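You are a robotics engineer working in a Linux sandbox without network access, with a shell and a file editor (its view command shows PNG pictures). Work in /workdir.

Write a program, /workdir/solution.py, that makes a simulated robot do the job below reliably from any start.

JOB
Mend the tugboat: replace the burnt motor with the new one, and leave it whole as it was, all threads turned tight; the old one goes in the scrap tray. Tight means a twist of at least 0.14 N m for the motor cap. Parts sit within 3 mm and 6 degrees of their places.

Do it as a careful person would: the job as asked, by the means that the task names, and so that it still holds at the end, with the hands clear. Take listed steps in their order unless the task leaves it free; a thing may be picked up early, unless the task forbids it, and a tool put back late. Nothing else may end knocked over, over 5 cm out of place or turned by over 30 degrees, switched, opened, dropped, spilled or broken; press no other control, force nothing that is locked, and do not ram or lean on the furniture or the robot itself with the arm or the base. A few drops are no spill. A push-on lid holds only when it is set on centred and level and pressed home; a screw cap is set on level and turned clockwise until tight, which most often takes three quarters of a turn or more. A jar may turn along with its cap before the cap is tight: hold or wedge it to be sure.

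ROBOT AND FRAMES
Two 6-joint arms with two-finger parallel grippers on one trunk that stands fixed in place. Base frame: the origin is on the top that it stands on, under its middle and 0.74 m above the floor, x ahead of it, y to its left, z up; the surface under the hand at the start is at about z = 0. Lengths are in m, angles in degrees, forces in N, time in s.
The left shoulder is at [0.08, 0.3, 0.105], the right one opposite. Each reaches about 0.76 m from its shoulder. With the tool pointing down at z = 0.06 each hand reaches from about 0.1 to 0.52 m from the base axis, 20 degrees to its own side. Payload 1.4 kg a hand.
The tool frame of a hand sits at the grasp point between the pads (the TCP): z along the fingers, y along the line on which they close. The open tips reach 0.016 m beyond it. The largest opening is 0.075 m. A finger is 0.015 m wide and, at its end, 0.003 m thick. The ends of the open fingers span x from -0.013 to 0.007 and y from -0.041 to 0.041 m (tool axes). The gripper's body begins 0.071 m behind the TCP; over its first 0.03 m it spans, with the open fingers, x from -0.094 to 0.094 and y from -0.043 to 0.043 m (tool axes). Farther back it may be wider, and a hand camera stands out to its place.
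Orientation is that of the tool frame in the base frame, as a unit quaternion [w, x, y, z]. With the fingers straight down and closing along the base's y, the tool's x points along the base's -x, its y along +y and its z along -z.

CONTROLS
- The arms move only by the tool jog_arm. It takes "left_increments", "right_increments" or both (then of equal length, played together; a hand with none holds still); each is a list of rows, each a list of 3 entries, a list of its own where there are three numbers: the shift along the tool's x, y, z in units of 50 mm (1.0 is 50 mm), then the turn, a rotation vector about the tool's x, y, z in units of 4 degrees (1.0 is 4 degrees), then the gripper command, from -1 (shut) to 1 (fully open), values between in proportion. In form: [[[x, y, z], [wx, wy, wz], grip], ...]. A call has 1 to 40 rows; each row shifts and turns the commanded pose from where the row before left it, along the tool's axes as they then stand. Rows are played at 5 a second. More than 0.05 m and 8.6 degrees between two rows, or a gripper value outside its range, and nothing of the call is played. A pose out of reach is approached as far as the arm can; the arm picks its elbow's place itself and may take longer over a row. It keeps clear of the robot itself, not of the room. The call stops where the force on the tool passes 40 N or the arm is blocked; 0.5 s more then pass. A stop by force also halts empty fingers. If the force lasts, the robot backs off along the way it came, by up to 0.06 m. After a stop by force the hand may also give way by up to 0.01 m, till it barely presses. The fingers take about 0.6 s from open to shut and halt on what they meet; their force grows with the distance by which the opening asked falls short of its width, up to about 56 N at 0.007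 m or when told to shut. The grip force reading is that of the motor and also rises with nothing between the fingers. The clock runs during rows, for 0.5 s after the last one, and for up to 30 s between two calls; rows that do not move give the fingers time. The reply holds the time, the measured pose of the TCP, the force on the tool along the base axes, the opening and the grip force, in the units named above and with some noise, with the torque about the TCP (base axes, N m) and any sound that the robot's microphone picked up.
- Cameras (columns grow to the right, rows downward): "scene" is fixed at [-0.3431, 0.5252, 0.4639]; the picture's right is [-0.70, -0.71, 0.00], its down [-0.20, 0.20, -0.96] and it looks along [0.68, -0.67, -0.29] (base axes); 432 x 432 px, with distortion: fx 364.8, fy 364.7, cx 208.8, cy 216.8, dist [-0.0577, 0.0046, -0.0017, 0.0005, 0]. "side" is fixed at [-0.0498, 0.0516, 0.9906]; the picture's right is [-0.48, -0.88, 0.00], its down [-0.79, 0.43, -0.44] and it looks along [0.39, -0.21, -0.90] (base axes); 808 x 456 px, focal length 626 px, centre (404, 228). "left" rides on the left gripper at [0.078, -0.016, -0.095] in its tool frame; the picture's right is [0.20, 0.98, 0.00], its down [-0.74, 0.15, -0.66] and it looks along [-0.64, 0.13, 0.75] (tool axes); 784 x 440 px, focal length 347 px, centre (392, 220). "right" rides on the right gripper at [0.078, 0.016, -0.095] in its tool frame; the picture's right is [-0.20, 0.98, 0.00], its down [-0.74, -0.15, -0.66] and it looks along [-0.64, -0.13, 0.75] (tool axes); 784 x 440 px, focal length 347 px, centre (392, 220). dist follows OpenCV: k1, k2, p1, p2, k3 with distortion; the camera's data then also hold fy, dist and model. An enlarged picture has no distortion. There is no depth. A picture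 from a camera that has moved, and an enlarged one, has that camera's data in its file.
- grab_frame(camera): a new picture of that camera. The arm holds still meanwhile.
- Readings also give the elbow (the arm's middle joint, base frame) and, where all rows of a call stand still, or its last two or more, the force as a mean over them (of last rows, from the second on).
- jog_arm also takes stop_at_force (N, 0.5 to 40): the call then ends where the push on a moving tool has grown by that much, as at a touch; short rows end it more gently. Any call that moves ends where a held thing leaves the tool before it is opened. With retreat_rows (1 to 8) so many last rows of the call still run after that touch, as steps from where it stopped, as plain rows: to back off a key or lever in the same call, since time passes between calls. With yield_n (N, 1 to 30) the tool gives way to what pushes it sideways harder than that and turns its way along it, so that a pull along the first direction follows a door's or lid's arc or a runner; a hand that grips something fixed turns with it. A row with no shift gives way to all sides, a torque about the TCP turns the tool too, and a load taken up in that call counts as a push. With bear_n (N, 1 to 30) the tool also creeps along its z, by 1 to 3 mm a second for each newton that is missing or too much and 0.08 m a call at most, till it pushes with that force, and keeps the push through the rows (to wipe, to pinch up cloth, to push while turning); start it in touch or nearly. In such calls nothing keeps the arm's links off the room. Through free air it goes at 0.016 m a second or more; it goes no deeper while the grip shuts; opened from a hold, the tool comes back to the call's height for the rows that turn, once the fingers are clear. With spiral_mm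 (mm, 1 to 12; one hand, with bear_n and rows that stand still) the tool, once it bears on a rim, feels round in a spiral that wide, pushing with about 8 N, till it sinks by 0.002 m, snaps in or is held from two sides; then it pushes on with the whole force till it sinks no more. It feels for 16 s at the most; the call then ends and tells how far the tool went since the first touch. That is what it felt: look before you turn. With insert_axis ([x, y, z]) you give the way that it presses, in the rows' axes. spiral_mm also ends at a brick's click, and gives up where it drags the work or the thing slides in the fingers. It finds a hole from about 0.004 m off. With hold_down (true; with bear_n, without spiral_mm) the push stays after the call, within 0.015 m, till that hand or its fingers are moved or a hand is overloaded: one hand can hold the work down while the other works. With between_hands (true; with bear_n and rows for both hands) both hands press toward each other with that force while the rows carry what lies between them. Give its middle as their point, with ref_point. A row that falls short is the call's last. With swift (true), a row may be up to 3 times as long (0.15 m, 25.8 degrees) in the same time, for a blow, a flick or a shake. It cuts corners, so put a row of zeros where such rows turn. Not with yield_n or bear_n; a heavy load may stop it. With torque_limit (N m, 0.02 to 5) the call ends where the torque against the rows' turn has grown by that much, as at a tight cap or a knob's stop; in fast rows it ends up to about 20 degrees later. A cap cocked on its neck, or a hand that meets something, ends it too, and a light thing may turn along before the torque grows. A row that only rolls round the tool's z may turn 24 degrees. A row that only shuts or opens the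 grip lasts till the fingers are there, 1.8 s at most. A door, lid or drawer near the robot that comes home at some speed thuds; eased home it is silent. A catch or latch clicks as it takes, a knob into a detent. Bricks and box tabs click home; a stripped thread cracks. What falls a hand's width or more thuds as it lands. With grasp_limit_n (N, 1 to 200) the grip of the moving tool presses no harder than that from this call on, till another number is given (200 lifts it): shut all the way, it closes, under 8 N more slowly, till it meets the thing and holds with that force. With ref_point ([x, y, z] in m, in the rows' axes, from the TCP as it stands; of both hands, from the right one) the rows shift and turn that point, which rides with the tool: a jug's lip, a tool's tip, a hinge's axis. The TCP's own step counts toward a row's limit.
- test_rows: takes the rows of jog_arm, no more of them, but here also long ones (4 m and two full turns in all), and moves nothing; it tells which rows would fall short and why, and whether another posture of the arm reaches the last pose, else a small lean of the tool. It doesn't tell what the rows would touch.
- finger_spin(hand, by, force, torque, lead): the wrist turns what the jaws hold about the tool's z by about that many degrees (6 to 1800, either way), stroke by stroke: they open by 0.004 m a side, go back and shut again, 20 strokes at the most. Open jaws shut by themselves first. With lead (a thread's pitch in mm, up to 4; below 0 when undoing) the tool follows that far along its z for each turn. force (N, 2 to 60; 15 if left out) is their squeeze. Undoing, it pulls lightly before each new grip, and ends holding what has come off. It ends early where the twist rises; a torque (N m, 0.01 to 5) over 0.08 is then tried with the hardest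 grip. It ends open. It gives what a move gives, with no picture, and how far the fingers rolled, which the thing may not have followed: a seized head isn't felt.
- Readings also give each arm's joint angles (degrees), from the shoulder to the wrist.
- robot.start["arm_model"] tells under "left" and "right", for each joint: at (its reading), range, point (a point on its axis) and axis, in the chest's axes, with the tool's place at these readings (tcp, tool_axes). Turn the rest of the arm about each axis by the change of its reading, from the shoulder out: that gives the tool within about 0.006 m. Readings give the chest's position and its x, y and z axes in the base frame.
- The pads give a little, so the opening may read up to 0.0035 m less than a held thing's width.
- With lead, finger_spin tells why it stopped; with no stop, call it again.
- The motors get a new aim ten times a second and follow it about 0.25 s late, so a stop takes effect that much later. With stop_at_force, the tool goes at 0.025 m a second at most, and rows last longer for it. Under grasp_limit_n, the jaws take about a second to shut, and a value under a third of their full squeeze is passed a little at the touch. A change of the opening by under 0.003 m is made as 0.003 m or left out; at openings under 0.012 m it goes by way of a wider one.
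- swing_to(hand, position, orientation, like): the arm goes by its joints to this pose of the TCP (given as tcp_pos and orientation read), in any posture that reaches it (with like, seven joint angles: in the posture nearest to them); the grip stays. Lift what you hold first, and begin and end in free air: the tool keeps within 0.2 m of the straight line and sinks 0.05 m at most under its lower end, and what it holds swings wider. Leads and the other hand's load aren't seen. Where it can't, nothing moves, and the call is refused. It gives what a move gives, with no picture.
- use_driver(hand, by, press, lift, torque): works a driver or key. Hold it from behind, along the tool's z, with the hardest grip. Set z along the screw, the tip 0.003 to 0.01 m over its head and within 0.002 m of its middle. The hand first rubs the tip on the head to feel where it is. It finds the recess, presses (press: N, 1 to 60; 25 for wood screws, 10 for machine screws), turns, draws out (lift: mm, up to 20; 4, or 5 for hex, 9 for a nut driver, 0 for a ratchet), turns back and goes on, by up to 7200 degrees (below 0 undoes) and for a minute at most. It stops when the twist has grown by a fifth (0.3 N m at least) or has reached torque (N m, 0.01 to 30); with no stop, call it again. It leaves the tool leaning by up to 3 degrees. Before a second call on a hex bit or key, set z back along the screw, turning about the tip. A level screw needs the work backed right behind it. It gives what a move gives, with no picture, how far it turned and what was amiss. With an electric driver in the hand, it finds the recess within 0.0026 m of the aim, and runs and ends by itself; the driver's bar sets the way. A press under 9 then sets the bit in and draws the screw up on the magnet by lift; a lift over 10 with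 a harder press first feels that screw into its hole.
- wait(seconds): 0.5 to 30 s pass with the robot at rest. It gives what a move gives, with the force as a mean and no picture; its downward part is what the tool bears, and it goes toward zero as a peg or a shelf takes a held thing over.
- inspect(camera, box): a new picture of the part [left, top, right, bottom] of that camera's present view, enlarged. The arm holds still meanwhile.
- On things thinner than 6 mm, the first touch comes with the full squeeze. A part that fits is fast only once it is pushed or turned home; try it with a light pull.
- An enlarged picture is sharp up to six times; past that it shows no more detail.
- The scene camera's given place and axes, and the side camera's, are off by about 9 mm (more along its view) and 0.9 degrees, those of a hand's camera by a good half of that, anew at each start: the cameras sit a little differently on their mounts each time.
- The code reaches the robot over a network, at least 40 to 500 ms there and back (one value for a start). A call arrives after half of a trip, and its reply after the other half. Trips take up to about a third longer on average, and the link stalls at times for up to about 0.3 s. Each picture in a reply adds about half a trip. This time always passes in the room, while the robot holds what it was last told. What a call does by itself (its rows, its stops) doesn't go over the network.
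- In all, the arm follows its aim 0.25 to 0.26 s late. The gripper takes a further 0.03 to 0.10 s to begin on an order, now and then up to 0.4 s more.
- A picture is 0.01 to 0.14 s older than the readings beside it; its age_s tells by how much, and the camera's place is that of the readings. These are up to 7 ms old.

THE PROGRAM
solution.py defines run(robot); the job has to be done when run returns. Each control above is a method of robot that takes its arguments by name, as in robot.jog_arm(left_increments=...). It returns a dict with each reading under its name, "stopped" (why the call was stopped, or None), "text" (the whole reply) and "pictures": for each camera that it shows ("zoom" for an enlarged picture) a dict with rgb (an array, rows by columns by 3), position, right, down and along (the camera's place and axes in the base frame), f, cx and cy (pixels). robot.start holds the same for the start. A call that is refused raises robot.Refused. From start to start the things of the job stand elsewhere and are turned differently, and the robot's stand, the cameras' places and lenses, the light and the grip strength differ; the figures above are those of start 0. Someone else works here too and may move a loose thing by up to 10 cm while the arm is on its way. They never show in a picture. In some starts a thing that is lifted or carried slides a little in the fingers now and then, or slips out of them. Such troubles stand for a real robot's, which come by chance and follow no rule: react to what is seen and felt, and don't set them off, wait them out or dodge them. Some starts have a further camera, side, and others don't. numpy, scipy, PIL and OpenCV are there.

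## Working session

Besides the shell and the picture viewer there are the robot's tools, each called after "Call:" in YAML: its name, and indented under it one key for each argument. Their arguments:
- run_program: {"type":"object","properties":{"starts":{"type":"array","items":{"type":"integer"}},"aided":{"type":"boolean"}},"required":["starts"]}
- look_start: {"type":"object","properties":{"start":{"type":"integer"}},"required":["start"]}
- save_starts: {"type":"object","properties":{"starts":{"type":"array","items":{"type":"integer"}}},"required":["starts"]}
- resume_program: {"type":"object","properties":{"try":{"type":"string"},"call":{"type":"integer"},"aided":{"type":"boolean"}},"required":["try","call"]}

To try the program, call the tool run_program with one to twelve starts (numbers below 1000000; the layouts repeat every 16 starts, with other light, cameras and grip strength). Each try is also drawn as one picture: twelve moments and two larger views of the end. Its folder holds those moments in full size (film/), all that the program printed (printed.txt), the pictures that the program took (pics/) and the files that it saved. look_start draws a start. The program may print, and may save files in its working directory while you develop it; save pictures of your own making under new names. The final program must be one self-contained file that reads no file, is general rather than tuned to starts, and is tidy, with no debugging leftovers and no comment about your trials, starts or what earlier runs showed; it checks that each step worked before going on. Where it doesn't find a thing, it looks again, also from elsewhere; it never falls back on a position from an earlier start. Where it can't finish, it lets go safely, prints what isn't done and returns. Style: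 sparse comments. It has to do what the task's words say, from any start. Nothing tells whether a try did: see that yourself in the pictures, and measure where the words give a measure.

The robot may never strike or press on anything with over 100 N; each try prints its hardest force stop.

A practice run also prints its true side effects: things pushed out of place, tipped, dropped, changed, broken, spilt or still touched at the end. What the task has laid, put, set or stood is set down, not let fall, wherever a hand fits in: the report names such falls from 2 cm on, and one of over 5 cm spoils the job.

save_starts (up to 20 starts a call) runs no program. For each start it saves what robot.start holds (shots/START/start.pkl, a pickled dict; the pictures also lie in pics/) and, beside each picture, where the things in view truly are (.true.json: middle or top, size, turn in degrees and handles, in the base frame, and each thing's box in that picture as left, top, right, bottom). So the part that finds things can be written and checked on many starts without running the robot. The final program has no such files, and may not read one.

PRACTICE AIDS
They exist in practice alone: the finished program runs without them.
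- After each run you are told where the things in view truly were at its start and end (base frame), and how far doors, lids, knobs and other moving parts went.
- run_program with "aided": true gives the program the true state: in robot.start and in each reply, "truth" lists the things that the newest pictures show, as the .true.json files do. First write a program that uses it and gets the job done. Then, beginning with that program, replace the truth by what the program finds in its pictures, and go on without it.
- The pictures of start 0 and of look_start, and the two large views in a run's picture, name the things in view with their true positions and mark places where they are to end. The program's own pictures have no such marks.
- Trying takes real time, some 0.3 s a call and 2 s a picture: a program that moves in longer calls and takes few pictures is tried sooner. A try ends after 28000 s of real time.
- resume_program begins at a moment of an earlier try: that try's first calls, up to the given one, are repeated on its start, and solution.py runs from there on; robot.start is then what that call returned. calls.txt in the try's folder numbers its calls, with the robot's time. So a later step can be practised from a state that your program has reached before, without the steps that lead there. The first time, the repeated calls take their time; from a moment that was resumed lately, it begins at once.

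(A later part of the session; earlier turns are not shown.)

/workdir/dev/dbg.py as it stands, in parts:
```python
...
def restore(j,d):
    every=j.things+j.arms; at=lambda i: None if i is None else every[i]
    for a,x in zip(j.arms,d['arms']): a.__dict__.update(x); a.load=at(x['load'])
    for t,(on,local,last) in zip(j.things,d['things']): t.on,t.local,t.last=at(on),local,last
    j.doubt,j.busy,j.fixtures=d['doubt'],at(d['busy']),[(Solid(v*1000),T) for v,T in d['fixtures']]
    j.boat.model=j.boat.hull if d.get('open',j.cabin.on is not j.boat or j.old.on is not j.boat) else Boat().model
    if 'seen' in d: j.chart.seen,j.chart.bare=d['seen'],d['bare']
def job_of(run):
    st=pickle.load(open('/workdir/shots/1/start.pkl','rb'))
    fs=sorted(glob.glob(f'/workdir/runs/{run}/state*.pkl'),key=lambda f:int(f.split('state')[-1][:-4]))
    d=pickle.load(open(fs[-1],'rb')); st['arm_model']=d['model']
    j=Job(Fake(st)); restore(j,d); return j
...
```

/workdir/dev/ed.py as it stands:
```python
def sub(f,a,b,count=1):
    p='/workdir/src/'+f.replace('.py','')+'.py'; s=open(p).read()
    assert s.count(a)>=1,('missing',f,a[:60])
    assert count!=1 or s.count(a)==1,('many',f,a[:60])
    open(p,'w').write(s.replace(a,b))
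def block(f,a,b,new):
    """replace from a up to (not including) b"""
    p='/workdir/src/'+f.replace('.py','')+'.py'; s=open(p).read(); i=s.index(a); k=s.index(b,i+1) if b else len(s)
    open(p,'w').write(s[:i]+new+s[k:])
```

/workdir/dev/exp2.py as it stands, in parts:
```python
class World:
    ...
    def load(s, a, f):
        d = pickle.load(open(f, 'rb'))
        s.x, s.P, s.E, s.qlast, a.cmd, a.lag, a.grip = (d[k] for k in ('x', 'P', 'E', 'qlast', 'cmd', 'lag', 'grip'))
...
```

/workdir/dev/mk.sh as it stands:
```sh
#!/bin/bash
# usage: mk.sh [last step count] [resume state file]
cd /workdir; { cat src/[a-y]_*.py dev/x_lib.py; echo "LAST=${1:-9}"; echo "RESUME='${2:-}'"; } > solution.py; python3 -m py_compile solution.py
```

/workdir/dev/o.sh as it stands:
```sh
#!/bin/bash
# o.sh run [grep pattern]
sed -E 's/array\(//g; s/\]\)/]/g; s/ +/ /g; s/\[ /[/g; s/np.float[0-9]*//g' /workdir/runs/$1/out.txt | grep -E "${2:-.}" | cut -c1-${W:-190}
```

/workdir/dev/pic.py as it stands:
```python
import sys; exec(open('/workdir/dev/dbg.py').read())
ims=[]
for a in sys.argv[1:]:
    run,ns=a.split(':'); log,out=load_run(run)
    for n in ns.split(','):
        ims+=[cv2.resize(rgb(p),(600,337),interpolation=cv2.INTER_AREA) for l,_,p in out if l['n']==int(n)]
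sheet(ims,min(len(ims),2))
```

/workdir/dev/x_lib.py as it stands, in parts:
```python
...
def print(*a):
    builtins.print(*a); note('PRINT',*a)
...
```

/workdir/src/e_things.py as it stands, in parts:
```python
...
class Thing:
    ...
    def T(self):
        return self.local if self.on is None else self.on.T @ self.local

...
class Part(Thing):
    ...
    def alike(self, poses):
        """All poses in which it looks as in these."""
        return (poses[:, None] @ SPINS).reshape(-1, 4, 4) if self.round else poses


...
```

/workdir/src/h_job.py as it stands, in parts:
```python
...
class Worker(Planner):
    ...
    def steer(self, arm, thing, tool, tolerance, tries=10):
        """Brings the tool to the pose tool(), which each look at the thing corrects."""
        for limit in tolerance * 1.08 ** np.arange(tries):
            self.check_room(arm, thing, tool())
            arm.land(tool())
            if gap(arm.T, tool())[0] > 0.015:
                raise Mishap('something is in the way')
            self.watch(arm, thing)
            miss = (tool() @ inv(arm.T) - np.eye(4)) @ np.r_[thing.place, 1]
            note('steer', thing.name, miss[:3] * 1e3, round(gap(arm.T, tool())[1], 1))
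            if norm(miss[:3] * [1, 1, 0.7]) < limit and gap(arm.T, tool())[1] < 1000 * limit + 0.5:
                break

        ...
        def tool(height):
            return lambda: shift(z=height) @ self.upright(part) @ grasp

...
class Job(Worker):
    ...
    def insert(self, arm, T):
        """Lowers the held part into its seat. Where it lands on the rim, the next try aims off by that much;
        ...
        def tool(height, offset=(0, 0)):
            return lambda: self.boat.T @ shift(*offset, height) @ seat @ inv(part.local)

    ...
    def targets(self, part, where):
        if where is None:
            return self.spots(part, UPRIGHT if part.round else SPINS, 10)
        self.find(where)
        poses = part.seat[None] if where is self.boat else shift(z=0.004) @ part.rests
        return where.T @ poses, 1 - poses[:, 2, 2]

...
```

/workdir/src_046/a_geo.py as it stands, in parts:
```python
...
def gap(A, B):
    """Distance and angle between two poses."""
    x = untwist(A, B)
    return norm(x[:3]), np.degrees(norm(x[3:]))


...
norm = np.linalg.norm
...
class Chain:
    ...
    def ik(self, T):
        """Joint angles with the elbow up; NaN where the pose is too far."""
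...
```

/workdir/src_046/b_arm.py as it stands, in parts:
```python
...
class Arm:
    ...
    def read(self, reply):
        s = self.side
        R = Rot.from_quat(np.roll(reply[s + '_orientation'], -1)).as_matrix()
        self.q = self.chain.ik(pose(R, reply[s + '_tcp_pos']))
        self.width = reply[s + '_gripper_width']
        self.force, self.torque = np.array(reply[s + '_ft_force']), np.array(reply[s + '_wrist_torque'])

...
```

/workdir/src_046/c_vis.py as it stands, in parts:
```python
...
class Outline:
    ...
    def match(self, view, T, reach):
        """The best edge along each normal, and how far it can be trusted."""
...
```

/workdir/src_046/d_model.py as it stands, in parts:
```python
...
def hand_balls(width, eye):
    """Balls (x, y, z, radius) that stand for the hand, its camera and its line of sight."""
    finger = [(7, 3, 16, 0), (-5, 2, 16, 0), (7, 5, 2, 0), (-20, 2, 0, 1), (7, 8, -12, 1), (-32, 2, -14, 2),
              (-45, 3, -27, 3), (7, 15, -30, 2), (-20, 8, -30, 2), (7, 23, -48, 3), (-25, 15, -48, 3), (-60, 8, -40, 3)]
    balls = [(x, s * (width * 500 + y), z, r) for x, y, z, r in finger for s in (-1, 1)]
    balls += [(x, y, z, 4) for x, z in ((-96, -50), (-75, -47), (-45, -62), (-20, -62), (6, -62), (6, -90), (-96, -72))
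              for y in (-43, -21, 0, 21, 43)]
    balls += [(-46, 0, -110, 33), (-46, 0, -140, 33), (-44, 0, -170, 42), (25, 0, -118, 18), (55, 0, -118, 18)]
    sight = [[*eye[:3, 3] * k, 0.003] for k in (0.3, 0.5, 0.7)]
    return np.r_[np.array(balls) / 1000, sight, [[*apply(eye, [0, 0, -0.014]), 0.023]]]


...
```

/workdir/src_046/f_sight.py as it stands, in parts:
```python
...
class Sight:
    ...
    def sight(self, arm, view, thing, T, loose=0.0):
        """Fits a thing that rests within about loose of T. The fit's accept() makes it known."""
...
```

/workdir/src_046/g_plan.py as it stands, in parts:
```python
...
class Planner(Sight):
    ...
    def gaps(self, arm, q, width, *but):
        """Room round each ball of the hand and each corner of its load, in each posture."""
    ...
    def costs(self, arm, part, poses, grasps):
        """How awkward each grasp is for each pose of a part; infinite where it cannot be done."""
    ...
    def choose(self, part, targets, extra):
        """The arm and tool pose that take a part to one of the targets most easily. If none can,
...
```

View /tmp/a.png

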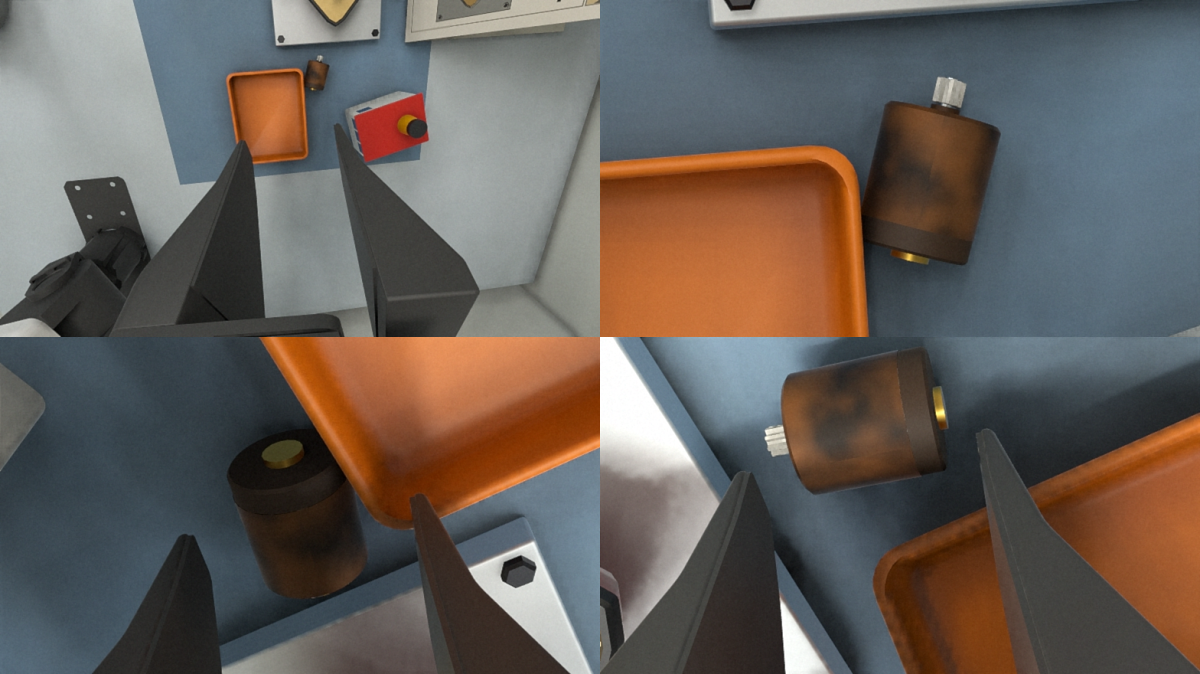

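```bash
cd /workdir; cat > dev/m10.py <<'E'
import sys,re; exec(open('/workdir/dev/dbg.py').read())
F=[]
for d in sorted(glob.glob('/workdir/runs/04[067]_start*')+glob.glob('/workdir/runs/051_start*')):
    log={l['n']:l for l in pickle.load(open(d+'/log.pkl','rb'))}
    for line in open(d+'/out.txt'):
        m=re.match(r'\[(\d+)\] steer (.*?) \[(.*)\]',line)
        if m:
            n=int(m[1]); miss=np.array(m[3].split(),float)
            while log[n]['name']!='jog_arm': n-=1
            side='right' if 'right_increments' in log[n]['kw'] else 'left'; f=np.array(log[n]['r'][side+'_ft_force'])
            F.append((norm(miss),norm(f),f[2],miss[2],os.path.basename(d),n,m[2]))
A=np.array([f[:4] for f in F]); print(len(A),'force pct',np.percentile(A[:,1],[50,90,99,99.8]),'miss pct',np.percentile(A[:,0],[50,90,99,99.8]))
for f in F:
    if f[1]>7.5 or f[0]>10: print(np.round(f[:4],1),f[4:])
E
python3 dev/m10.py
```

```text
2444 force pct [ 1.88  4.43  8.42 11.24] miss pct [ 1.88  4.14  7.94 13.07]
[ 1.1  9.3 -3.4  0.2] ('040_start83', 146, 'burnt motor')
[11.6  1.4 -0.2 10.9] ('040_start83', 173, 'new motor')
[3.  7.6 1.5 2.4] ('040_start83', 176, 'new motor')
[ 3.9  8.  -2.9  3.6] ('040_start83', 238, 'cap')
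[ 2.4  7.7 -3.8 -2.1] ('040_start86', 113, 'cap')
[ 3.2  9.3 -1.6 -0.6] ('040_start87', 176, 'new motor')
[ 4.   9.7  0.6 -2. ] ('040_start87', 184, 'new motor')
[ 2.6  8.8 -3.7  1.7] ('040_start90', 127, 'cap')
[10.6  6.4 -4.3 10.2] ('040_start98', 22, 'cabin')
[ 1.4 10.3 -3.5 -1.2] ('046_start100', 64, 'cap')
[ 1.7  7.6 -2.7  1.3] ('046_start100', 173, 'burnt motor')
[ 6.2 10.  -5.5  5.5] ('046_start100', 273, 'cap')
[ 2.7  9.9 -2.9 -2.6] ('046_start100', 291, 'cap')
[ 5.1 10.1 -4.4 -4.5] ('046_start100', 317, 'cap')
[ 3.6  8.7 -3.   0.8] ('046_start101', 150, 'cap')
[ 3.3  7.6 -1.7 -0.6] ('046_start103', 161, 'new motor')
[ 1.3  7.6 -3.  -0.9] ('046_start106', 326, 'cap')
[ 1.6  8.4 -4.   0.9] ('046_start107', 87, 'cap')
[ 2.8  7.7 -3.8 -1.6] ('046_start107', 165, 'burnt motor')
[11.7  1.6 -1.1 11.6] ('046_start107', 227, 'cap')
[ 7.3  8.6 -4.   6.1] ('046_start107', 290, 'cap')
[ 2.1  8.2 -2.1  1.6] ('046_start107', 341, 'cap')
[ 3.7  9.2 -2.9 -3.7] ('046_start107', 386, 'cap')
[ 1.2  8.7 -2.8 -1. ] ('046_start107', 395, 'cap')
[ 1.3  7.5 -1.5 -0.9] ('046_start108', 136, 'burnt motor')
[ 4.8 10.2 -3.5 -4.6] ('046_start108', 151, 'burnt motor')
[ 6.   9.6 -2.3 -4.5] ('047_start113', 209, 'cap')
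[10.5  2.2 -0.5  8.2] ('047_start115', 178, 'new motor')
[ 7.5  8.1 -4.1  4.5] ('047_start116', 269, 'cap')
[ 1.5 10.1 -3.9 -1. ] ('047_start116', 294, 'cap')
[ 6.1  9.5 -2.   0.2] ('047_start119', 170, 'new motor')
[ 2.3  8.3 -2.8 -2. ] ('047_start121', 110, 'cap')
[ 15.    9.7   9.7 -14.9] ('051_start122', 179, 'burnt motor')
[ 14.9  13.   12.7 -14.8] ('051_start122', 181, 'burnt motor')
[ 14.6  22.5  22.3 -14.5] ('051_start122', 183, 'burnt motor')
[ 14.6  26.7  26.6 -14.5] ('051_start122', 185, 'burnt motor')
[ 14.6  30.9  30.9 -14.5] ('051_start122', 187, 'burnt motor')
[ 0.6  8.4 -2.4 -0. ] ('051_start123', 88, 'cap')
[ 3.5  8.4 -1.  -3.4] ('051_start123', 230, 'cap')
[ 1.6  9.5 -3.6  1.5] ('051_start123', 323, 'cap')
[ 1.2  8.4 -3.5  1.2] ('051_start123', 417, 'cabin')
[ 3.5  8.  -2.6 -3.5] ('051_start124', 133, 'burnt motor')
[11.3  3.8 -3.  11. ] ('051_start125', 159, 'burnt motor')
[ 12.9  11.7  -5.3 -12.5] ('051_start125', 162, 'burnt motor')
[11.7  4.7 -0.8 11.2] ('051_start127', 206, 'cap')
[ 3.1  8.2 -4.   0.8] ('051_start127', 350, 'cap')
[ 4.8 11.2 -4.6  4.1] ('051_start131', 157, 'burnt motor')
```

```bash
cd /workdir; python3 - <<'E'
import sys; sys.path.insert(0,'dev')
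from ed import *
sub('h_job',"            if gap(arm.T, tool())[0] > 0.015:\n","            if gap(arm.T, tool())[0] > (0.005 if arm.force[2] > 7 else 0.016):\n")
sub('d_model',"""    finger = [(7, 3, 16, 0), (-5, 2, 16, 0), (7, 5, 2, 0), (-20, 2, 0, 1), (7, 8, -12, 1), (-32, 2, -14, 2),
              (-45, 3""","""    finger = [(1, -4, 11, 4), (7, 3, 16, 0), (-5, 2, 16, 0), (7, 5, 2, 0), (-20, 2, 0, 1), (7, 8, -12, 1), (-32, 2, -14, 2),
              (-45, 3""")
sub('d_model',"that stand for the hand, its camera and its line of sight.","that stand for the hand, its fingertips' way in, its camera and its line of sight.")
E
cat > dev/m11.py <<'E'
import sys; exec(open('/workdir/dev/dbg.py').read())
import re
# compare choices with and without the new ball
new=hand_balls
def old(w,e): return new(w,e)[2:]
for run in sys.argv[1:]:
    log={l['n']:l for l in pickle.load(open(f'/workdir/runs/{run}/log.pkl','rb'))}; j=job_of(run)
    for line in open(f'/workdir/runs/{run}/out.txt'):
        m=re.match(r'\[(\d+)\] choose (.*?) (right|left) (.*)',line)
        if not m: continue
        n=int(m[1])
        while not log[n]['state']: n-=1
        part=[t for t in j.things if t.name==m[2]][0]; restore(j,log[n]['state']); r=[]
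        if part.local is None or part.on in j.arms: continue
        for f in (old,new):
            hand_balls=f; here=part.alike(part.T[None])
            c=np.array([j.costs(a,part,here,part.grasps) for a in j.arms]); r.append((tuple(int(i) for i in np.unravel_index(c.argmin(),c.shape)),round(c.min(),1),int((c<c.min()+3).sum())))
        if r[0][0]!=r[1][0] or abs(r[0][1]-r[1][1])>0.35: print(run,n,m[2],r)
E
OMP_NUM_THREADS=1 python3 dev/m11.py 051_start122 051_start136 047_start119 047_start115 047_start110 051_start125 051_start130 051_start129
```

```text
051_start122 188 burnt motor [((1, 0, 9), 2.6, 2), ((0, 23, 19), 3.1, 1)]
047_start110 146 burnt motor [((0, 9, 2), 0.7, 169), ((0, 8, 1), 0.9, 170)]
051_start129 144 burnt motor [((0, 9, 2), 0.7, 160), ((0, 8, 1), 0.9, 160)]
```

```bash
cd /workdir; cat > /tmp/t.py <<'E'
exec(open('/workdir/dev/dbg.py').read())
run='051_start122'; log={l['n']:l for l in pickle.load(open(f'/workdir/runs/{run}/log.pkl','rb'))}; j=job_of(run)
restore(j,log[176]['state']); part=j.old; here=part.alike(part.T[None]); arm=j.arms[0]
c=j.costs(arm,part,here,part.grasps)
for s,g in zip(*np.unravel_index(np.argsort(c,axis=None)[:8],c.shape)):
    G=here[s]@part.grasps[g]; gp=j.gaps(arm,arm.ik(G)[None],0.042,part)[0]
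    print(s,g,c[s,g].round(1),G[:3,1].round(2),G[:3,2].round(2),gp[:6]*1e3)
print(c[12,16]); j.choose(part,*j.targets(part,j.tray))
E
OMP_NUM_THREADS=1 python3 /tmp/t.py
```

```text
23 19 2.9 [-0.29 -0.96 -0.01] [ 0.25 -0.07 -0.97] [6.78 3.33 7.26 7.01 4.17 1.01]
21 20 9.2 [0.29 0.96 0.01] [ 0.68 -0.2  -0.71] [ 4.13  7.26  2.98  3.24 11.52 11.76]
22 11 inf [ 0.83 -0.25  0.5 ] [ 0.54  0.11 -0.83] [-4.16 15.24 -4.39 19.67 -6.6  16.45]
22 12 inf [ 0.83 -0.25  0.5 ] [ 0.56  0.36 -0.75] [-4.08 15.14 -2.8  21.25 -7.51 15.54]
22 13 inf [ 0.83 -0.25  0.5 ] [-0.56 -0.48  0.68] [nan nan nan nan nan nan]
22 14 inf [ 0.83 -0.25  0.5 ] [-0.56 -0.36  0.75] [nan nan nan nan nan nan]
22 15 inf [ 0.83 -0.25  0.5 ] [-0.54 -0.11  0.83] [nan nan nan nan nan nan]
22 16 inf [ 0.83 -0.25  0.5 ] [-0.48  0.14  0.87] [nan nan nan nan nan nan]
inf
choose burnt motor right 23 19 5.1 2.9 25
```

```bash
cd /workdir; W=150 dev/o.sh 051_start136 | sed -n '/STEP put the cabin/,$p' | grep -v "measure\|see boat" | head -40; python3 dev/pic.py 051_start136:311,$(W=150 dev/o.sh 051_start136 | sed -n '/STEP put the cabin/,$p' | grep -A1 "target cabin" | tail -1 | sed -E 's/\[([0-9]+)\].*/\1/')
```

```text
[311] STEP put the cabin back
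[311] real 735 cpu 54
[311] choose cabin left 0 0 1.3 0.4 1
[314] unseen cabin 0.18 35
[314] PRINT Trying again: the cabin is not where it was.
[316] look [0.23 0.22 0. ] left 0.28 [-45. -37. 114. 81. 81. 104.]
[318] search cabin [(0.29, [188., 255.])]
[319] try cabin 0.88 335
[319] see cabin 0.88 335 [-1.8 5. 1.5 7.2 13. 329.9]
[319] choose cabin left 0 7 21.2 12.7 168
[323] see cabin 0.94 285 [-1.2 -5.3 0.4 -6.2 0.6 -3.5]
[325] see cabin 0.93 302 [0.4 -0.1 0.4 -1.2 -1. -0.4]
[325] steer cabin [1.34 -3.04 1.58] 1.2
[327] see cabin 0.94 298 [-0. 0.3 0.2 1.4 2. -0.3]
[327] steer cabin [0.66 -0.62 0.28] 0.5
[329] see cabin 0.89 341 [-0.8 -1.1 0.5 -3.3 -2.4 2.6]
[329] steer cabin [-1.48 0.97 0.01] 0.4
[331] see cabin 0.9 348 [0.2 -0. -0.1 1. -1.5 -0.9]
[331] steer cabin [0.75 -0.07 0.63] 0.4
[332] clasp cabin 0.0524 0.0544
[334] target cabin 8.7 [243.76 217.3 0. ]
[336] unseen boat 0.0 0
[339] set cabin [1.09 0.15 -0.3 4.14 -1.15 -6.17] [-0.4 1.4 7.9]
[342] see cabin 0.9 272 [-1.2 0.4 -0.1 0.5 -1.1 -0.6]
[342] choose cabin left 0 0 1.8 0.9 1
[345] see cabin 0.99 228 [0.3 0.4 -0.3 -6.5 11.1 1. ]
[347] see cabin 0.98 255 [-0.5 -0.8 0.2 -0.5 -2.1 3.3]
[347] steer cabin [-0.6 1.42 -0.25] 0.6
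[349] see cabin 0.95 296 [-0.6 -0.7 0.5 0. -1.2 3.9]
[349] steer cabin [-0.66 1.32 1.13] 0.6
[351] see cabin 0.96 297 [0.1 -0.2 -0.1 0. -1.2 0.7]
[351] steer cabin [0.94 0.49 -0.19] 0.4
[352] clasp cabin 0.0526 0.0543
[354] target cabin 1.4 [237.56 37.14 43.99]
[360] steer cabin [-0.95 0.87 -0.46] 0.3
[363] steer cabin [0.17 0.49 2.1 ] 0.5
[366] insert cabin [0. 0.] [0.36 -0.07] 1.3 [-0.7 -0.5 3.2]
[369] insert cabin lowered 0.9 [-0.9 -0.9 7.4]
[370] press 14 [-1.6 -0.7 11.2] [0.2 0.11 0.04] 
[371] press 18 [1.2 -1.8 16.4] [0.24 0.17 0.06] 
```

View /tmp/a.png

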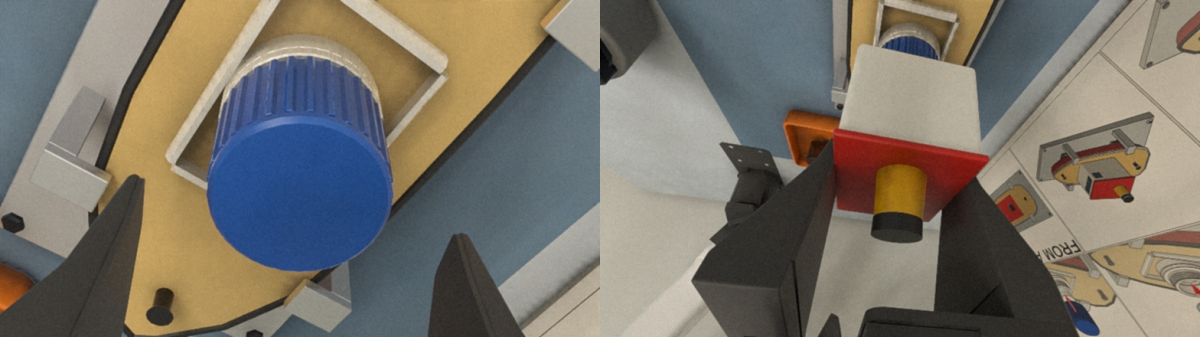

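```bash
cd /workdir; dev/mk.sh; rm -rf src_052; cp -r src src_052
```

```text
(no output)
```

Call:
run_program:
  starts: [132,133,134,135,137,138,139,140,141,142,143,144]

```text
start 132: the program ran to its end; ended at 767 s after 491 calls; force stops 0; side effects: none; picture: runs/052_start132/film.png
truly, at the start (base frame, m): new motor middle [0.169, 0.207, 0.018], turned 82.0 degrees; boat cabin middle [0.397, -0.01, 0.08], turned -90.0 degrees; scrap tray top [0.327, -0.195, 0.004], turned -90.0 degrees; drive link middle [0.424, 0.382, 0.017], turned -90.0 degrees; push pin middle [0.457, 0.381, 0.017], turned -90.0 degrees; drive motor middle [0.344, 0.38, 0.008], turned -94.0 degrees; link stand middle [0.437, 0.408, 0.009], turned -90.0 degrees; scrap tray middle [0.327, -0.195, 0.011], turned -90.0 degrees; drive cover middle [0.267, 0.34, 0.006], turned -87.0 degrees; drive link middle [0.424, 0.436, 0.017], turned -90.0 degrees; push pin middle [0.457, 0.435, 0.017], turned -90.0 degrees; drive motor middle [0.344, 0.44, 0.008], turned -84.0 degrees; motor stand middle [0.277, 0.15, 0.006], turned -90.0 degrees; drive cover middle [0.267, 0.43, 0.006], turned -94.0 degrees; leaflet middle [0.611, 0.058, 0.133], turned -88.0 degrees; leaflet middle [0.631, 0.58, 0.133], turned -90.0 degrees
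truly, at the end (base frame, m): new motor middle [0.397, -0.01, 0.063], turned 170.0 degrees; motor cap middle [0.397, -0.01, 0.071], turned -113.0 degrees; boat cabin middle [0.397, -0.01, 0.08], turned -90.0 degrees; burnt motor middle [0.329, -0.195, 0.022], turned -135.0 degrees; scrap tray top [0.327, -0.195, 0.004], turned -90.0 degrees; drive cover middle [0.267, 0.34, 0.006], turned -87.0 degrees; drive cover middle [0.267, 0.43, 0.006], turned -94.0 degrees; drive motor middle [0.344, 0.38, 0.008], turned -94.0 degrees; scrap tray middle [0.327, -0.195, 0.011], turned -90.0 degrees; motor stand middle [0.277, 0.15, 0.006], turned -90.0 degrees; drive motor middle [0.344, 0.44, 0.008], turned -84.0 degrees; drive link middle [0.424, 0.382, 0.017], turned -90.0 degrees; drive link middle [0.424, 0.436, 0.017], turned -90.0 degrees; push pin middle [0.457, 0.381, 0.017], turned -90.0 degrees; link stand middle [0.437, 0.408, 0.009], turned -90.0 degrees; push pin middle [0.457, 0.435, 0.017], turned -90.0 degrees
Trying again: something is in the way.
The tugboat is mended.

start 133: the program ran to its end; ended at 671 s after 349 calls; force stops 0; side effects: none; picture: runs/052_start133/film.png
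truly, at the start (base frame, m): new motor middle [0.116, 0.103, 0.018], turned 30.0 degrees; boat cabin middle [0.347, 0.04, 0.08], turned -90.0 degrees; scrap tray top [0.277, -0.145, 0.004], turned -90.0 degrees; push pin middle [0.407, 0.431, 0.017], turned -90.0 degrees; drive link middle [0.374, 0.432, 0.017], turned -90.0 degrees; link stand middle [0.387, 0.458, 0.009], turned -90.0 degrees; drive motor middle [0.294, 0.43, 0.008], turned -94.0 degrees; push pin middle [0.407, 0.485, 0.017], turned -90.0 degrees; leaflet middle [0.536, 0.119, 0.133], turned -81.0 degrees; drive link middle [0.374, 0.486, 0.017], turned -90.0 degrees; scrap tray middle [0.277, -0.145, 0.011], turned -90.0 degrees; motor stand middle [0.227, 0.2, 0.006], turned -90.0 degrees; drive cover middle [0.217, 0.39, 0.006], turned -87.0 degrees; drive motor middle [0.294, 0.49, 0.008], turned -84.0 degrees; drive cover middle [0.217, 0.48, 0.006], turned -94.0 degrees; leaflet middle [0.581, 0.63, 0.133], turned -90.0 degrees
truly, at the end (base frame, m): new motor middle [0.347, 0.04, 0.063], turned 75.0 degrees; motor cap middle [0.347, 0.04, 0.071], turned -37.0 degrees; boat cabin middle [0.347, 0.04, 0.08], turned -90.0 degrees; burnt motor middle [0.281, -0.147, 0.022], turned -150.0 degrees; scrap tray top [0.278, -0.145, 0.004], turned -90.0 degrees; drive cover middle [0.217, 0.39, 0.006], turned -87.0 degrees; motor stand middle [0.227, 0.2, 0.006], turned -90.0 degrees; drive motor middle [0.294, 0.43, 0.008], turned -94.0 degrees; scrap tray middle [0.278, -0.145, 0.011], turned -90.0 degrees; drive cover middle [0.217, 0.48, 0.006], turned -94.0 degrees; drive link middle [0.374, 0.432, 0.017], turned -90.0 degrees; drive motor middle [0.294, 0.49, 0.008], turned -84.0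 degrees; drive link middle [0.374, 0.486, 0.017], turned -90.0 degrees; link stand middle [0.387, 0.458, 0.009], turned -90.0 degrees; leaflet middle [0.536, 0.119, 0.133], turned -81.0 degrees
The tugboat is mended.

start 134: the program ran to its end; ended at 670 s after 360 calls; force stops 0; side effects: none; picture: runs/052_start134/film.png
truly, at the start (base frame, m): new motor middle [0.307, 0.181, 0.018], turned 24.0 degrees; boat cabin middle [0.297, -0.01, 0.08], turned -90.0 degrees; scrap tray top [0.227, -0.195, 0.004], turned -90.0 degrees; push pin middle [0.357, 0.381, 0.017], turned -90.0 degrees; drive link middle [0.324, 0.382, 0.017], turned -90.0 degrees; scrap tray middle [0.227, -0.195, 0.011], turned -90.0 degrees; link stand middle [0.337, 0.408, 0.009], turned -90.0 degrees; push pin middle [0.357, 0.435, 0.017], turned -90.0 degrees; drive link middle [0.324, 0.436, 0.017], turned -90.0 degrees; drive motor middle [0.244, 0.38, 0.008], turned -94.0 degrees; leaflet middle [0.482, -0.136, 0.133], turned -100.0 degrees; drive motor middle [0.244, 0.44, 0.008], turned -84.0 degrees; drive cover middle [0.167, 0.34, 0.006], turned -87.0 degrees; motor stand middle [0.177, 0.15, 0.006], turned -90.0 degrees; drive cover middle [0.167, 0.43, 0.006], turned -94.0 degrees; leaflet middle [0.531, 0.58, 0.133], turned -90.0 degrees
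truly, at the end (base frame, m): new motor middle [0.297, -0.01, 0.063], turned 6.0 degrees; motor cap middle [0.297, -0.01, 0.071], turned -63.0 degrees; boat cabin middle [0.297, -0.01, 0.08], turned -90.0 degrees; burnt motor middle [0.232, -0.197, 0.022], turned -165.0 degrees; scrap tray top [0.231, -0.194, 0.004], turned -90.0 degrees; drive cover middle [0.167, 0.34, 0.006], turned -87.0 degrees; drive motor middle [0.244, 0.38, 0.008], turned -94.0 degrees; scrap tray middle [0.231, -0.194, 0.011], turned -90.0 degrees; drive link middle [0.324, 0.382, 0.017], turned -90.0 degrees; drive cover middle [0.167, 0.43, 0.006], turned -94.0 degrees; drive motor middle [0.244, 0.44, 0.008], turned -84.0 degrees; drive link middle [0.324, 0.436, 0.017], turned -90.0 degrees; motor stand middle [0.177, 0.15, 0.006], turned -90.0 degrees; link stand middle [0.337, 0.408, 0.009], turned -90.0 degrees; leaflet middle [0.482, -0.136, 0.133], turned -100.0 degrees; leaflet middle [0.531, 0.58, 0.133], turned -90.0 degrees
The tugboat is mended.

start 135: the program ran to its end; ended at 722 s after 423 calls; force stops 0; side effects: none; picture: runs/052_start135/film.png
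truly, at the start (base frame, m): new motor middle [0.391, 0.028, 0.012], turned 91.0 degrees; boat cabin middle [0.297, 0.04, 0.08], turned -90.0 degrees; scrap tray top [0.227, -0.145, 0.004], turned -90.0 degrees; push pin middle [0.357, 0.431, 0.017], turned -90.0 degrees; drive link middle [0.324, 0.432, 0.017], turned -90.0 degrees; link stand middle [0.337, 0.458, 0.009], turned -90.0 degrees; push pin middle [0.357, 0.485, 0.017], turned -90.0 degrees; drive motor middle [0.244, 0.43, 0.008], turned -94.0 degrees; scrap tray middle [0.227, -0.145, 0.011], turned -90.0 degrees; leaflet middle [0.508, 0.057, 0.133], turned -94.0 degrees; motor stand middle [0.177, 0.2, 0.006], turned -90.0 degrees; drive cover middle [0.167, 0.39, 0.006], turned -87.0 degrees; drive cover middle [0.167, 0.48, 0.006], turned -94.0 degrees; leaflet middle [0.531, 0.63, 0.133], turned -90.0 degrees
truly, at the end (base frame, m): new motor middle [0.297, 0.04, 0.063], turned -155.0 degrees; motor cap middle [0.297, 0.04, 0.071], turned -21.0 degrees; boat cabin middle [0.297, 0.04, 0.08], turned -90.0 degrees; burnt motor middle [0.227, -0.144, 0.022], turned -166.0 degrees; scrap tray top [0.23, -0.142, 0.004], turned -90.0 degrees; drive cover middle [0.167, 0.39, 0.006], turned -87.0 degrees; motor stand middle [0.177, 0.2, 0.006], turned -90.0 degrees; drive motor middle [0.244, 0.43, 0.008], turned -94.0 degrees; drive link middle [0.324, 0.432, 0.017], turned -90.0 degrees; scrap tray middle [0.23, -0.142, 0.011], turned -90.0 degrees; push pin middle [0.357, 0.431, 0.017], turned -90.0 degrees; drive cover middle [0.167, 0.48, 0.006], turned -94.0 degrees; link stand middle [0.337, 0.458, 0.009], turned -90.0 degrees; leaflet middle [0.515, 0.057, 0.133], turned -93.0 degrees
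The tugboat is mended.

start 137: the program ran to its end; ended at 622 s after 343 calls; force stops 0; side effects: none; picture: runs/052_start137/film.png
truly, at the start (base frame, m): new motor middle [0.278, 0.133, 0.018], turned 121.0 degrees; boat cabin middle [0.347, 0.04, 0.08], turned -90.0 degrees; scrap tray top [0.277, -0.145, 0.004], turned -90.0 degrees; push pin middle [0.407, 0.431, 0.017], turned -90.0 degrees; drive link middle [0.374, 0.432, 0.017], turned -90.0 degrees; link stand middle [0.387, 0.458, 0.009], turned -90.0 degrees; drive motor middle [0.294, 0.43, 0.008], turned -94.0 degrees; push pin middle [0.407, 0.485, 0.017], turned -90.0 degrees; drive link middle [0.374, 0.486, 0.017], turned -90.0 degrees; motor stand middle [0.227, 0.2, 0.006], turned -90.0 degrees; scrap tray middle [0.277, -0.145, 0.011], turned -90.0 degrees; drive cover middle [0.217, 0.39, 0.006], turned -87.0 degrees; leaflet middle [0.554, 0.078, 0.133], turned -90.0 degrees; leaflet middle [0.581, 0.63, 0.133], turned -90.0 degrees
truly, at the end (base frame, m): new motor middle [0.347, 0.04, 0.063], turned 122.0 degrees; motor cap middle [0.347, 0.04, 0.071], turned -52.0 degrees; boat cabin middle [0.347, 0.04, 0.08], turned -90.0 degrees; burnt motor middle [0.285, -0.142, 0.022], turned -150.0 degrees; scrap tray top [0.277, -0.145, 0.004], turned -90.0 degrees; drive cover middle [0.217, 0.39, 0.006], turned -87.0 degrees; motor stand middle [0.227, 0.2, 0.006], turned -90.0 degrees; drive motor middle [0.294, 0.43, 0.008], turned -94.0 degrees; scrap tray middle [0.277, -0.145, 0.011], turned -90.0 degrees; drive link middle [0.374, 0.432, 0.017], turned -90.0 degrees; link stand middle [0.387, 0.458, 0.009], turned -90.0 degrees; leaflet middle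 [0.554, 0.078, 0.133], turned -90.0 degrees
The tugboat is mended.

start 138: the program ran to its end; ended at 741 s after 400 calls; force stops 0; side effects: none; picture: runs/052_start138/film.png
truly, at the start (base frame, m): new motor middle [0.355, 0.186, 0.012], turned 174.0 degrees; boat cabin middle [0.347, 0.04, 0.08], turned -90.0 degrees; scrap tray top [0.277, -0.145, 0.004], turned -90.0 degrees; push pin middle [0.407, 0.431, 0.017], turned -90.0 degrees; drive link middle [0.374, 0.432, 0.017], turned -90.0 degrees; link stand middle [0.387, 0.458, 0.009], turned -90.0 degrees; leaflet middle [0.53, 0.133, 0.133], turned -90.0 degrees; drive motor middle [0.294, 0.43, 0.008], turned -94.0 degrees; push pin middle [0.407, 0.485, 0.017], turned -90.0 degrees; drive link middle [0.374, 0.486, 0.017], turned -90.0 degrees; scrap tray middle [0.277, -0.145, 0.011], turned -90.0 degrees; motor stand middle [0.227, 0.2, 0.006], turned -90.0 degrees; drive cover middle [0.217, 0.39, 0.006], turned -87.0 degrees; drive motor middle [0.294, 0.49, 0.008], turned -84.0 degrees; drive cover middle [0.217, 0.48, 0.006], turned -94.0 degrees; leaflet middle [0.581, 0.63, 0.133], turned -90.0 degrees
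truly, at the end (base frame, m): new motor middle [0.347, 0.04, 0.063], turned 95.0 degrees; boat cabin middle [0.347, 0.04, 0.08], turned -90.0 degrees; burnt motor middle [0.284, -0.145, 0.022], turned -151.0 degrees; scrap tray top [0.277, -0.145, 0.004], turned -90.0 degrees; drive cover middle [0.217, 0.39, 0.006], turned -87.0 degrees; motor stand middle [0.227, 0.2, 0.006], turned -90.0 degrees; drive motor middle [0.294, 0.43, 0.008], turned -94.0 degrees; scrap tray middle [0.277, -0.145, 0.011], turned -90.0 degrees; drive cover middle [0.217, 0.48, 0.006], turned -94.0 degrees; drive motor middle [0.294, 0.49, 0.008], turned -84.0 degrees; link stand middle [0.387, 0.458, 0.009], turned -90.0 degrees; leaflet middle [0.53, 0.133, 0.133], turned -90.0 degrees
Trying again: the cabin is not where it was.
The tugboat is mended.

start 139: the program ran to its end; ended at 1032 s after 558 calls; force stops 0; side effects: none; picture: runs/052_start139/film.png
truly, at the start (base frame, m): new motor middle [0.375, 0.164, 0.018], turned -129.0 degrees; boat cabin middle [0.397, -0.01, 0.08], turned -90.0 degrees; scrap tray top [0.327, -0.195, 0.004], turned -90.0 degrees; drive link middle [0.424, 0.382, 0.017], turned -90.0 degrees; push pin middle [0.457, 0.381, 0.017], turned -90.0 degrees; drive motor middle [0.344, 0.38, 0.008], turned -94.0 degrees; link stand middle [0.437, 0.408, 0.009], turned -90.0 degrees; scrap tray middle [0.327, -0.195, 0.011], turned -90.0 degrees; drive link middle [0.424, 0.436, 0.017], turned -90.0 degrees; drive cover middle [0.267, 0.34, 0.006], turned -87.0 degrees; push pin middle [0.457, 0.435, 0.017], turned -90.0 degrees; drive motor middle [0.344, 0.44, 0.008], turned -84.0 degrees; motor stand middle [0.277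, 0.15, 0.006], turned -90.0 degrees; drive cover middle [0.267, 0.43, 0.006], turned -94.0 degrees; leaflet middle [0.602, -0.085, 0.133], turned -91.0 degrees; leaflet middle [0.631, 0.58, 0.133], turned -90.0 degrees
truly, at the end (base frame, m): new motor middle [0.397, -0.01, 0.063], turned -171.0 degrees; motor cap middle [0.397, -0.01, 0.071], turned -113.0 degrees; boat cabin middle [0.397, -0.01, 0.08], turned -90.0 degrees; burnt motor middle [0.334, -0.196, 0.022], turned -136.0 degrees; scrap tray top [0.328, -0.195, 0.004], turned -90.0 degrees; drive cover middle [0.267, 0.34, 0.006], turned -87.0 degrees; drive cover middle [0.267, 0.43, 0.006], turned -94.0 degrees; scrap tray middle [0.328, -0.195, 0.011], turned -90.0 degrees; drive motor middle [0.344, 0.38, 0.008], turned -94.0 degrees; motor stand middle [0.277, 0.15, 0.006], turned -90.0 degrees; drive motor middle [0.344, 0.44, 0.008], turned -84.0 degrees; drive link middle [0.424, 0.382, 0.017], turned -90.0 degrees; drive link middle [0.424, 0.436, 0.017], turned -90.0 degrees; push pin middle [0.457, 0.381, 0.017], turned -90.0 degrees; link stand middle [0.437, 0.408, 0.009], turned -90.0 degrees; push pin middle [0.457, 0.435, 0.017], turned -90.0 degrees
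Trying again: a pose is out of reach.
The tugboat is mended.

start 140: the program ran to its end; ended at 720 s after 462 calls; force stops 0; side effects: none; picture: runs/052_start140/film.png
truly, at the start (base frame, m): new motor middle [0.215, 0.01, 0.018], turned 7.0 degrees; boat cabin middle [0.397, 0.09, 0.08], turned -90.0 degrees; scrap tray top [0.327, -0.095, 0.004], turned -90.0 degrees; motor stand middle [0.277, 0.25, 0.006], turned -90.0 degrees; drive link middle [0.424, 0.482, 0.017], turned -90.0 degrees; push pin middle [0.457, 0.481, 0.017], turned -90.0 degrees; drive motor middle [0.344, 0.48, 0.008], turned -94.0 degrees; drive cover middle [0.267, 0.44, 0.006], turned -87.0 degrees; scrap tray middle [0.327, -0.095, 0.011], turned -90.0 degrees; link stand middle [0.437, 0.508, 0.009], turned -90.0 degrees; drive link middle [0.424, 0.536, 0.017], turned -90.0 degrees; push pin middle [0.457, 0.535, 0.017], turned -90.0 degrees; drive motor middle [0.344, 0.54, 0.008], turned -84.0 degrees; drive cover middle [0.267, 0.53, 0.006], turned -94.0 degrees; leaflet middle [0.596, 0.045, 0.133], turned -95.0 degrees; leaflet middle [0.631, 0.68, 0.133], turned -90.0 degrees
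truly, at the end (base frame, m): new motor middle [0.397, 0.09, 0.063], turned -37.0 degrees; motor cap middle [0.397, 0.09, 0.071], turned 7.0 degrees; boat cabin middle [0.397, 0.09, 0.08], turned -90.0 degrees; burnt motor middle [0.33, -0.096, 0.022], turned -148.0 degrees; scrap tray top [0.327, -0.095, 0.004], turned -90.0 degrees; motor stand middle [0.277, 0.25, 0.006], turned -90.0 degrees; drive cover middle [0.267, 0.44, 0.006], turned -87.0 degrees; drive motor middle [0.344, 0.48, 0.008], turned -94.0 degrees; drive cover middle [0.267, 0.53, 0.006], turned -94.0 degrees; scrap tray middle [0.327, -0.095, 0.011], turned -90.0 degrees; drive link middle [0.424, 0.482, 0.017], turned -90.0 degrees; drive motor middle [0.344, 0.54, 0.008], turned -84.0 degrees; link stand middle [0.437, 0.508, 0.009], turned -90.0 degrees; drive link middle [0.424, 0.536, 0.017], turned -90.0 degrees
The tugboat is mended.

start 141: the program ran to its end; ended at 795 s after 495 calls; force stops 0; side effects: none; picture: runs/052_start141/film.png
truly, at the start (base frame, m): new motor middle [0.301, 0.113, 0.012], turned 92.0 degrees; boat cabin middle [0.397, 0.09, 0.08], turned -90.0 degrees; scrap tray top [0.327, -0.095, 0.004], turned -90.0 degrees; motor stand middle [0.277, 0.25, 0.006], turned -90.0 degrees; drive link middle [0.424, 0.482, 0.017], turned -90.0 degrees; push pin middle [0.457, 0.481, 0.017], turned -90.0 degrees; drive motor middle [0.344, 0.48, 0.008], turned -94.0 degrees; drive cover middle [0.267, 0.44, 0.006], turned -87.0 degrees; leaflet middle [0.607, 0.167, 0.133], turned -94.0 degrees; scrap tray middle [0.327, -0.095, 0.011], turned -90.0 degrees; link stand middle [0.437, 0.508, 0.009], turned -90.0 degrees; drive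 link middle [0.424, 0.536, 0.017], turned -90.0 degrees; push pin middle [0.457, 0.535, 0.017], turned -90.0 degrees; leaflet middle [0.631, 0.68, 0.133], turned -90.0 degrees
truly, at the end (base frame, m): new motor middle [0.397, 0.09, 0.063], turned -3.0 degrees; motor cap middle [0.397, 0.09, 0.071], turned -38.0 degrees; boat cabin middle [0.397, 0.09, 0.08], turned -90.0 degrees; burnt motor middle [0.33, -0.096, 0.022], turned -121.0 degrees; scrap tray top [0.327, -0.095, 0.004], turned -90.0 degrees; motor stand middle [0.277, 0.25, 0.006], turned -90.0 degrees; drive cover middle [0.267, 0.44, 0.006], turned -87.0 degrees; drive motor middle [0.344, 0.48, 0.008], turned -94.0 degrees; scrap tray middle [0.327, -0.095, 0.011], turned -90.0 degrees; drive link middle [0.424, 0.482, 0.017], turned -90.0 degrees; push pin middle [0.457, 0.481, 0.017], turned -90.0 degrees; link stand middle [0.437, 0.508, 0.009], turned -90.0 degrees; drive link middle [0.424, 0.536, 0.017], turned -90.0 degrees; leaflet middle [0.607, 0.167, 0.133], turned -94.0 degrees
Trying again: the fingers missed the burnt motor.
The tugboat is mended.

start 142: the program ran to its end; ended at 703 s after 381 calls; force stops 0; side effects: none; picture: runs/052_start142/film.png
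truly, at the start (base frame, m): new motor middle [0.211, -0.148, 0.012], turned 101.0 degrees; boat cabin middle [0.297, -0.11, 0.08], turned -90.0 degrees; scrap tray top [0.227, -0.295, 0.004], turned -90.0 degrees; push pin middle [0.357, 0.281, 0.017], turned -90.0 degrees; push pin middle [0.357, 0.335, 0.017], turned -90.0 degrees; drive link middle [0.324, 0.282, 0.017], turned -90.0 degrees; link stand middle [0.337, 0.308, 0.009], turned -90.0 degrees; drive link middle [0.324, 0.336, 0.017], turned -90.0 degrees; drive motor middle [0.244, 0.28, 0.008], turned -94.0 degrees; drive motor middle [0.244, 0.34, 0.008], turned -84.0 degrees; leaflet middle [0.511, -0.12, 0.133], turned -88.0 degrees; scrap tray middle [0.227, -0.295, 0.011], turned -90.0 degrees; leaflet middle [0.531, 0.48, 0.133], turned -90.0 degrees; drive cover middle [0.167, 0.33, 0.006], turned -94.0 degrees; drive cover middle [0.167, 0.24, 0.006], turned -87.0 degrees; motor stand middle [0.177, 0.05, 0.006], turned -90.0 degrees
truly, at the end (base frame, m): new motor middle [0.297, -0.11, 0.063], turned -71.0 degrees; motor cap middle [0.297, -0.11, 0.071], turned -71.0 degrees; boat cabin middle [0.297, -0.11, 0.08], turned -90.0 degrees; scrap tray top [0.227, -0.295, 0.004], turned -90.0 degrees; drive motor middle [0.244, 0.28, 0.008], turned -94.0 degrees; drive motor middle [0.244, 0.34, 0.008], turned -84.0 degrees; scrap tray middle [0.227, -0.295, 0.011], turned -90.0 degrees; drive cover middle [0.167, 0.33, 0.006], turned -94.0 degrees; drive cover middle [0.167, 0.24, 0.006], turned -87.0 degrees; drive link middle [0.324, 0.282, 0.017], turned -90.0 degrees; drive link middle [0.324, 0.336, 0.017], turned -90.0 degrees; push pin middle [0.357, 0.281, 0.017], turned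 -90.0 degrees; link stand middle [0.337, 0.308, 0.009], turned -90.0 degrees; push pin middle [0.357, 0.335, 0.017], turned -90.0 degrees; motor stand middle [0.177, 0.05, 0.006], turned -90.0 degrees; leaflet middle [0.511, -0.12, 0.133], turned -88.0 degrees
The tugboat is mended.

start 143: the program ran to its end; ended at 679 s after 395 calls; force stops 0; side effects: none; picture: runs/052_start143/film.png
truly, at the start (base frame, m): new motor middle [0.281, 0.055, 0.018], turned -50.0 degrees; boat cabin middle [0.397, 0.09, 0.08], turned -90.0 degrees; scrap tray top [0.327, -0.095, 0.004], turned -90.0 degrees; motor stand middle [0.277, 0.25, 0.006], turned -90.0 degrees; drive link middle [0.424, 0.482, 0.017], turned -90.0 degrees; push pin middle [0.457, 0.481, 0.017], turned -90.0 degrees; drive motor middle [0.344, 0.48, 0.008], turned -94.0 degrees; drive cover middle [0.267, 0.44, 0.006], turned -87.0 degrees; scrap tray middle [0.327, -0.095, 0.011], turned -90.0 degrees; link stand middle [0.437, 0.508, 0.009], turned -90.0 degrees; drive link middle [0.424, 0.536, 0.017], turned -90.0 degrees; push pin middle [0.457, 0.535, 0.017], turned -90.0 degrees; drive motor middle [0.344, 0.54, 0.008], turned -84.0 degrees; leaflet middle [0.615, -0.048, 0.133], turned -91.0 degrees; leaflet middle [0.631, 0.68, 0.133], turned -90.0 degrees
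truly, at the end (base frame, m): new motor middle [0.397, 0.09, 0.063], turned 44.0 degrees; motor cap middle [0.397, 0.09, 0.071], turned -83.0 degrees; boat cabin middle [0.397, 0.09, 0.08], turned -90.0 degrees; burnt motor middle [0.328, -0.098, 0.022], turned -150.0 degrees; scrap tray top [0.328, -0.095, 0.004], turned -90.0 degrees; motor stand middle [0.277, 0.25, 0.006], turned -90.0 degrees; drive cover middle [0.267, 0.44, 0.006], turned -87.0 degrees; drive motor middle [0.344, 0.48, 0.008], turned -94.0 degrees; scrap tray middle [0.328, -0.095, 0.011], turned -90.0 degrees; drive link middle [0.424, 0.482, 0.017], turned -90.0 degrees; drive motor middle [0.344, 0.54, 0.008], turned -84.0 degrees; link stand middle [0.437, 0.508, 0.009], turned -90.0 degrees; drive link middle [0.424, 0.536, 0.017], turned -90.0 degrees
Trying again: the new motor is not where it was.
The tugboat is mended.

start 144: the program ran to its end; ended at 777 s after 444 calls; force stops 0; side effects: none; picture: runs/052_start144/film.png
truly, at the start (base frame, m): new motor middle [0.337, 0.005, 0.012], turned -49.0 degrees; boat cabin middle [0.297, -0.16, 0.08], turned -90.0 degrees; scrap tray top [0.227, -0.345, 0.004], turned -90.0 degrees; push pin middle [0.357, 0.285, 0.017], turned -90.0 degrees; push pin middle [0.357, 0.231, 0.017], turned -90.0 degrees; drive link middle [0.324, 0.286, 0.017], turned -90.0 degrees; link stand middle [0.337, 0.258, 0.009], turned -90.0 degrees; drive link middle [0.324, 0.232, 0.017], turned -90.0 degrees; leaflet middle [0.507, -0.14, 0.133], turned -86.0 degrees; leaflet middle [0.531, 0.43, 0.133], turned -90.0 degrees; drive motor middle [0.244, 0.29, 0.008], turned -84.0 degrees; drive motor middle [0.244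, 0.23, 0.008], turned -94.0 degrees; scrap tray middle [0.227, -0.345, 0.011], turned -90.0 degrees; drive cover middle [0.167, 0.28, 0.006], turned -94.0 degrees; drive cover middle [0.167, 0.19, 0.006], turned -87.0 degrees; drive housing middle [0.258, 0.576, 0.011], turned -87.0 degrees
truly, at the end (base frame, m): new motor middle [0.297, -0.16, 0.063], turned -66.0 degrees; motor cap middle [0.297, -0.16, 0.071], turned -21.0 degrees; boat cabin middle [0.297, -0.16, 0.08], turned -90.0 degrees; burnt motor middle [0.229, -0.345, 0.022], turned -91.0 degrees; scrap tray top [0.227, -0.345, 0.004], turned -90.0 degrees; drive motor middle [0.244, 0.29, 0.008], turned -84.0 degrees; drive cover middle [0.167, 0.28, 0.006], turned -94.0 degrees; scrap tray middle [0.227, -0.345, 0.011], turned -90.0 degrees; drive motor middle [0.244, 0.23, 0.008], turned -94.0 degrees; drive link middle [0.324, 0.286, 0.017], turned -90.0 degrees; drive link middle [0.324, 0.232, 0.017], turned -90.0 degrees; drive cover middle [0.167, 0.19, 0.006], turned -87.0 degrees; link stand middle [0.337, 0.258, 0.009], turned -90.0 degrees; leaflet middle [0.507, -0.14, 0.133], turned -86.0 degrees; drive housing middle [0.258, 0.576, 0.011], turned -87.0 degrees; leaflet middle [0.531, 0.43, 0.133], turned -90.0 degrees
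Trying again: the new motor slipped out of the fingers.
The tugboat is mended.
```

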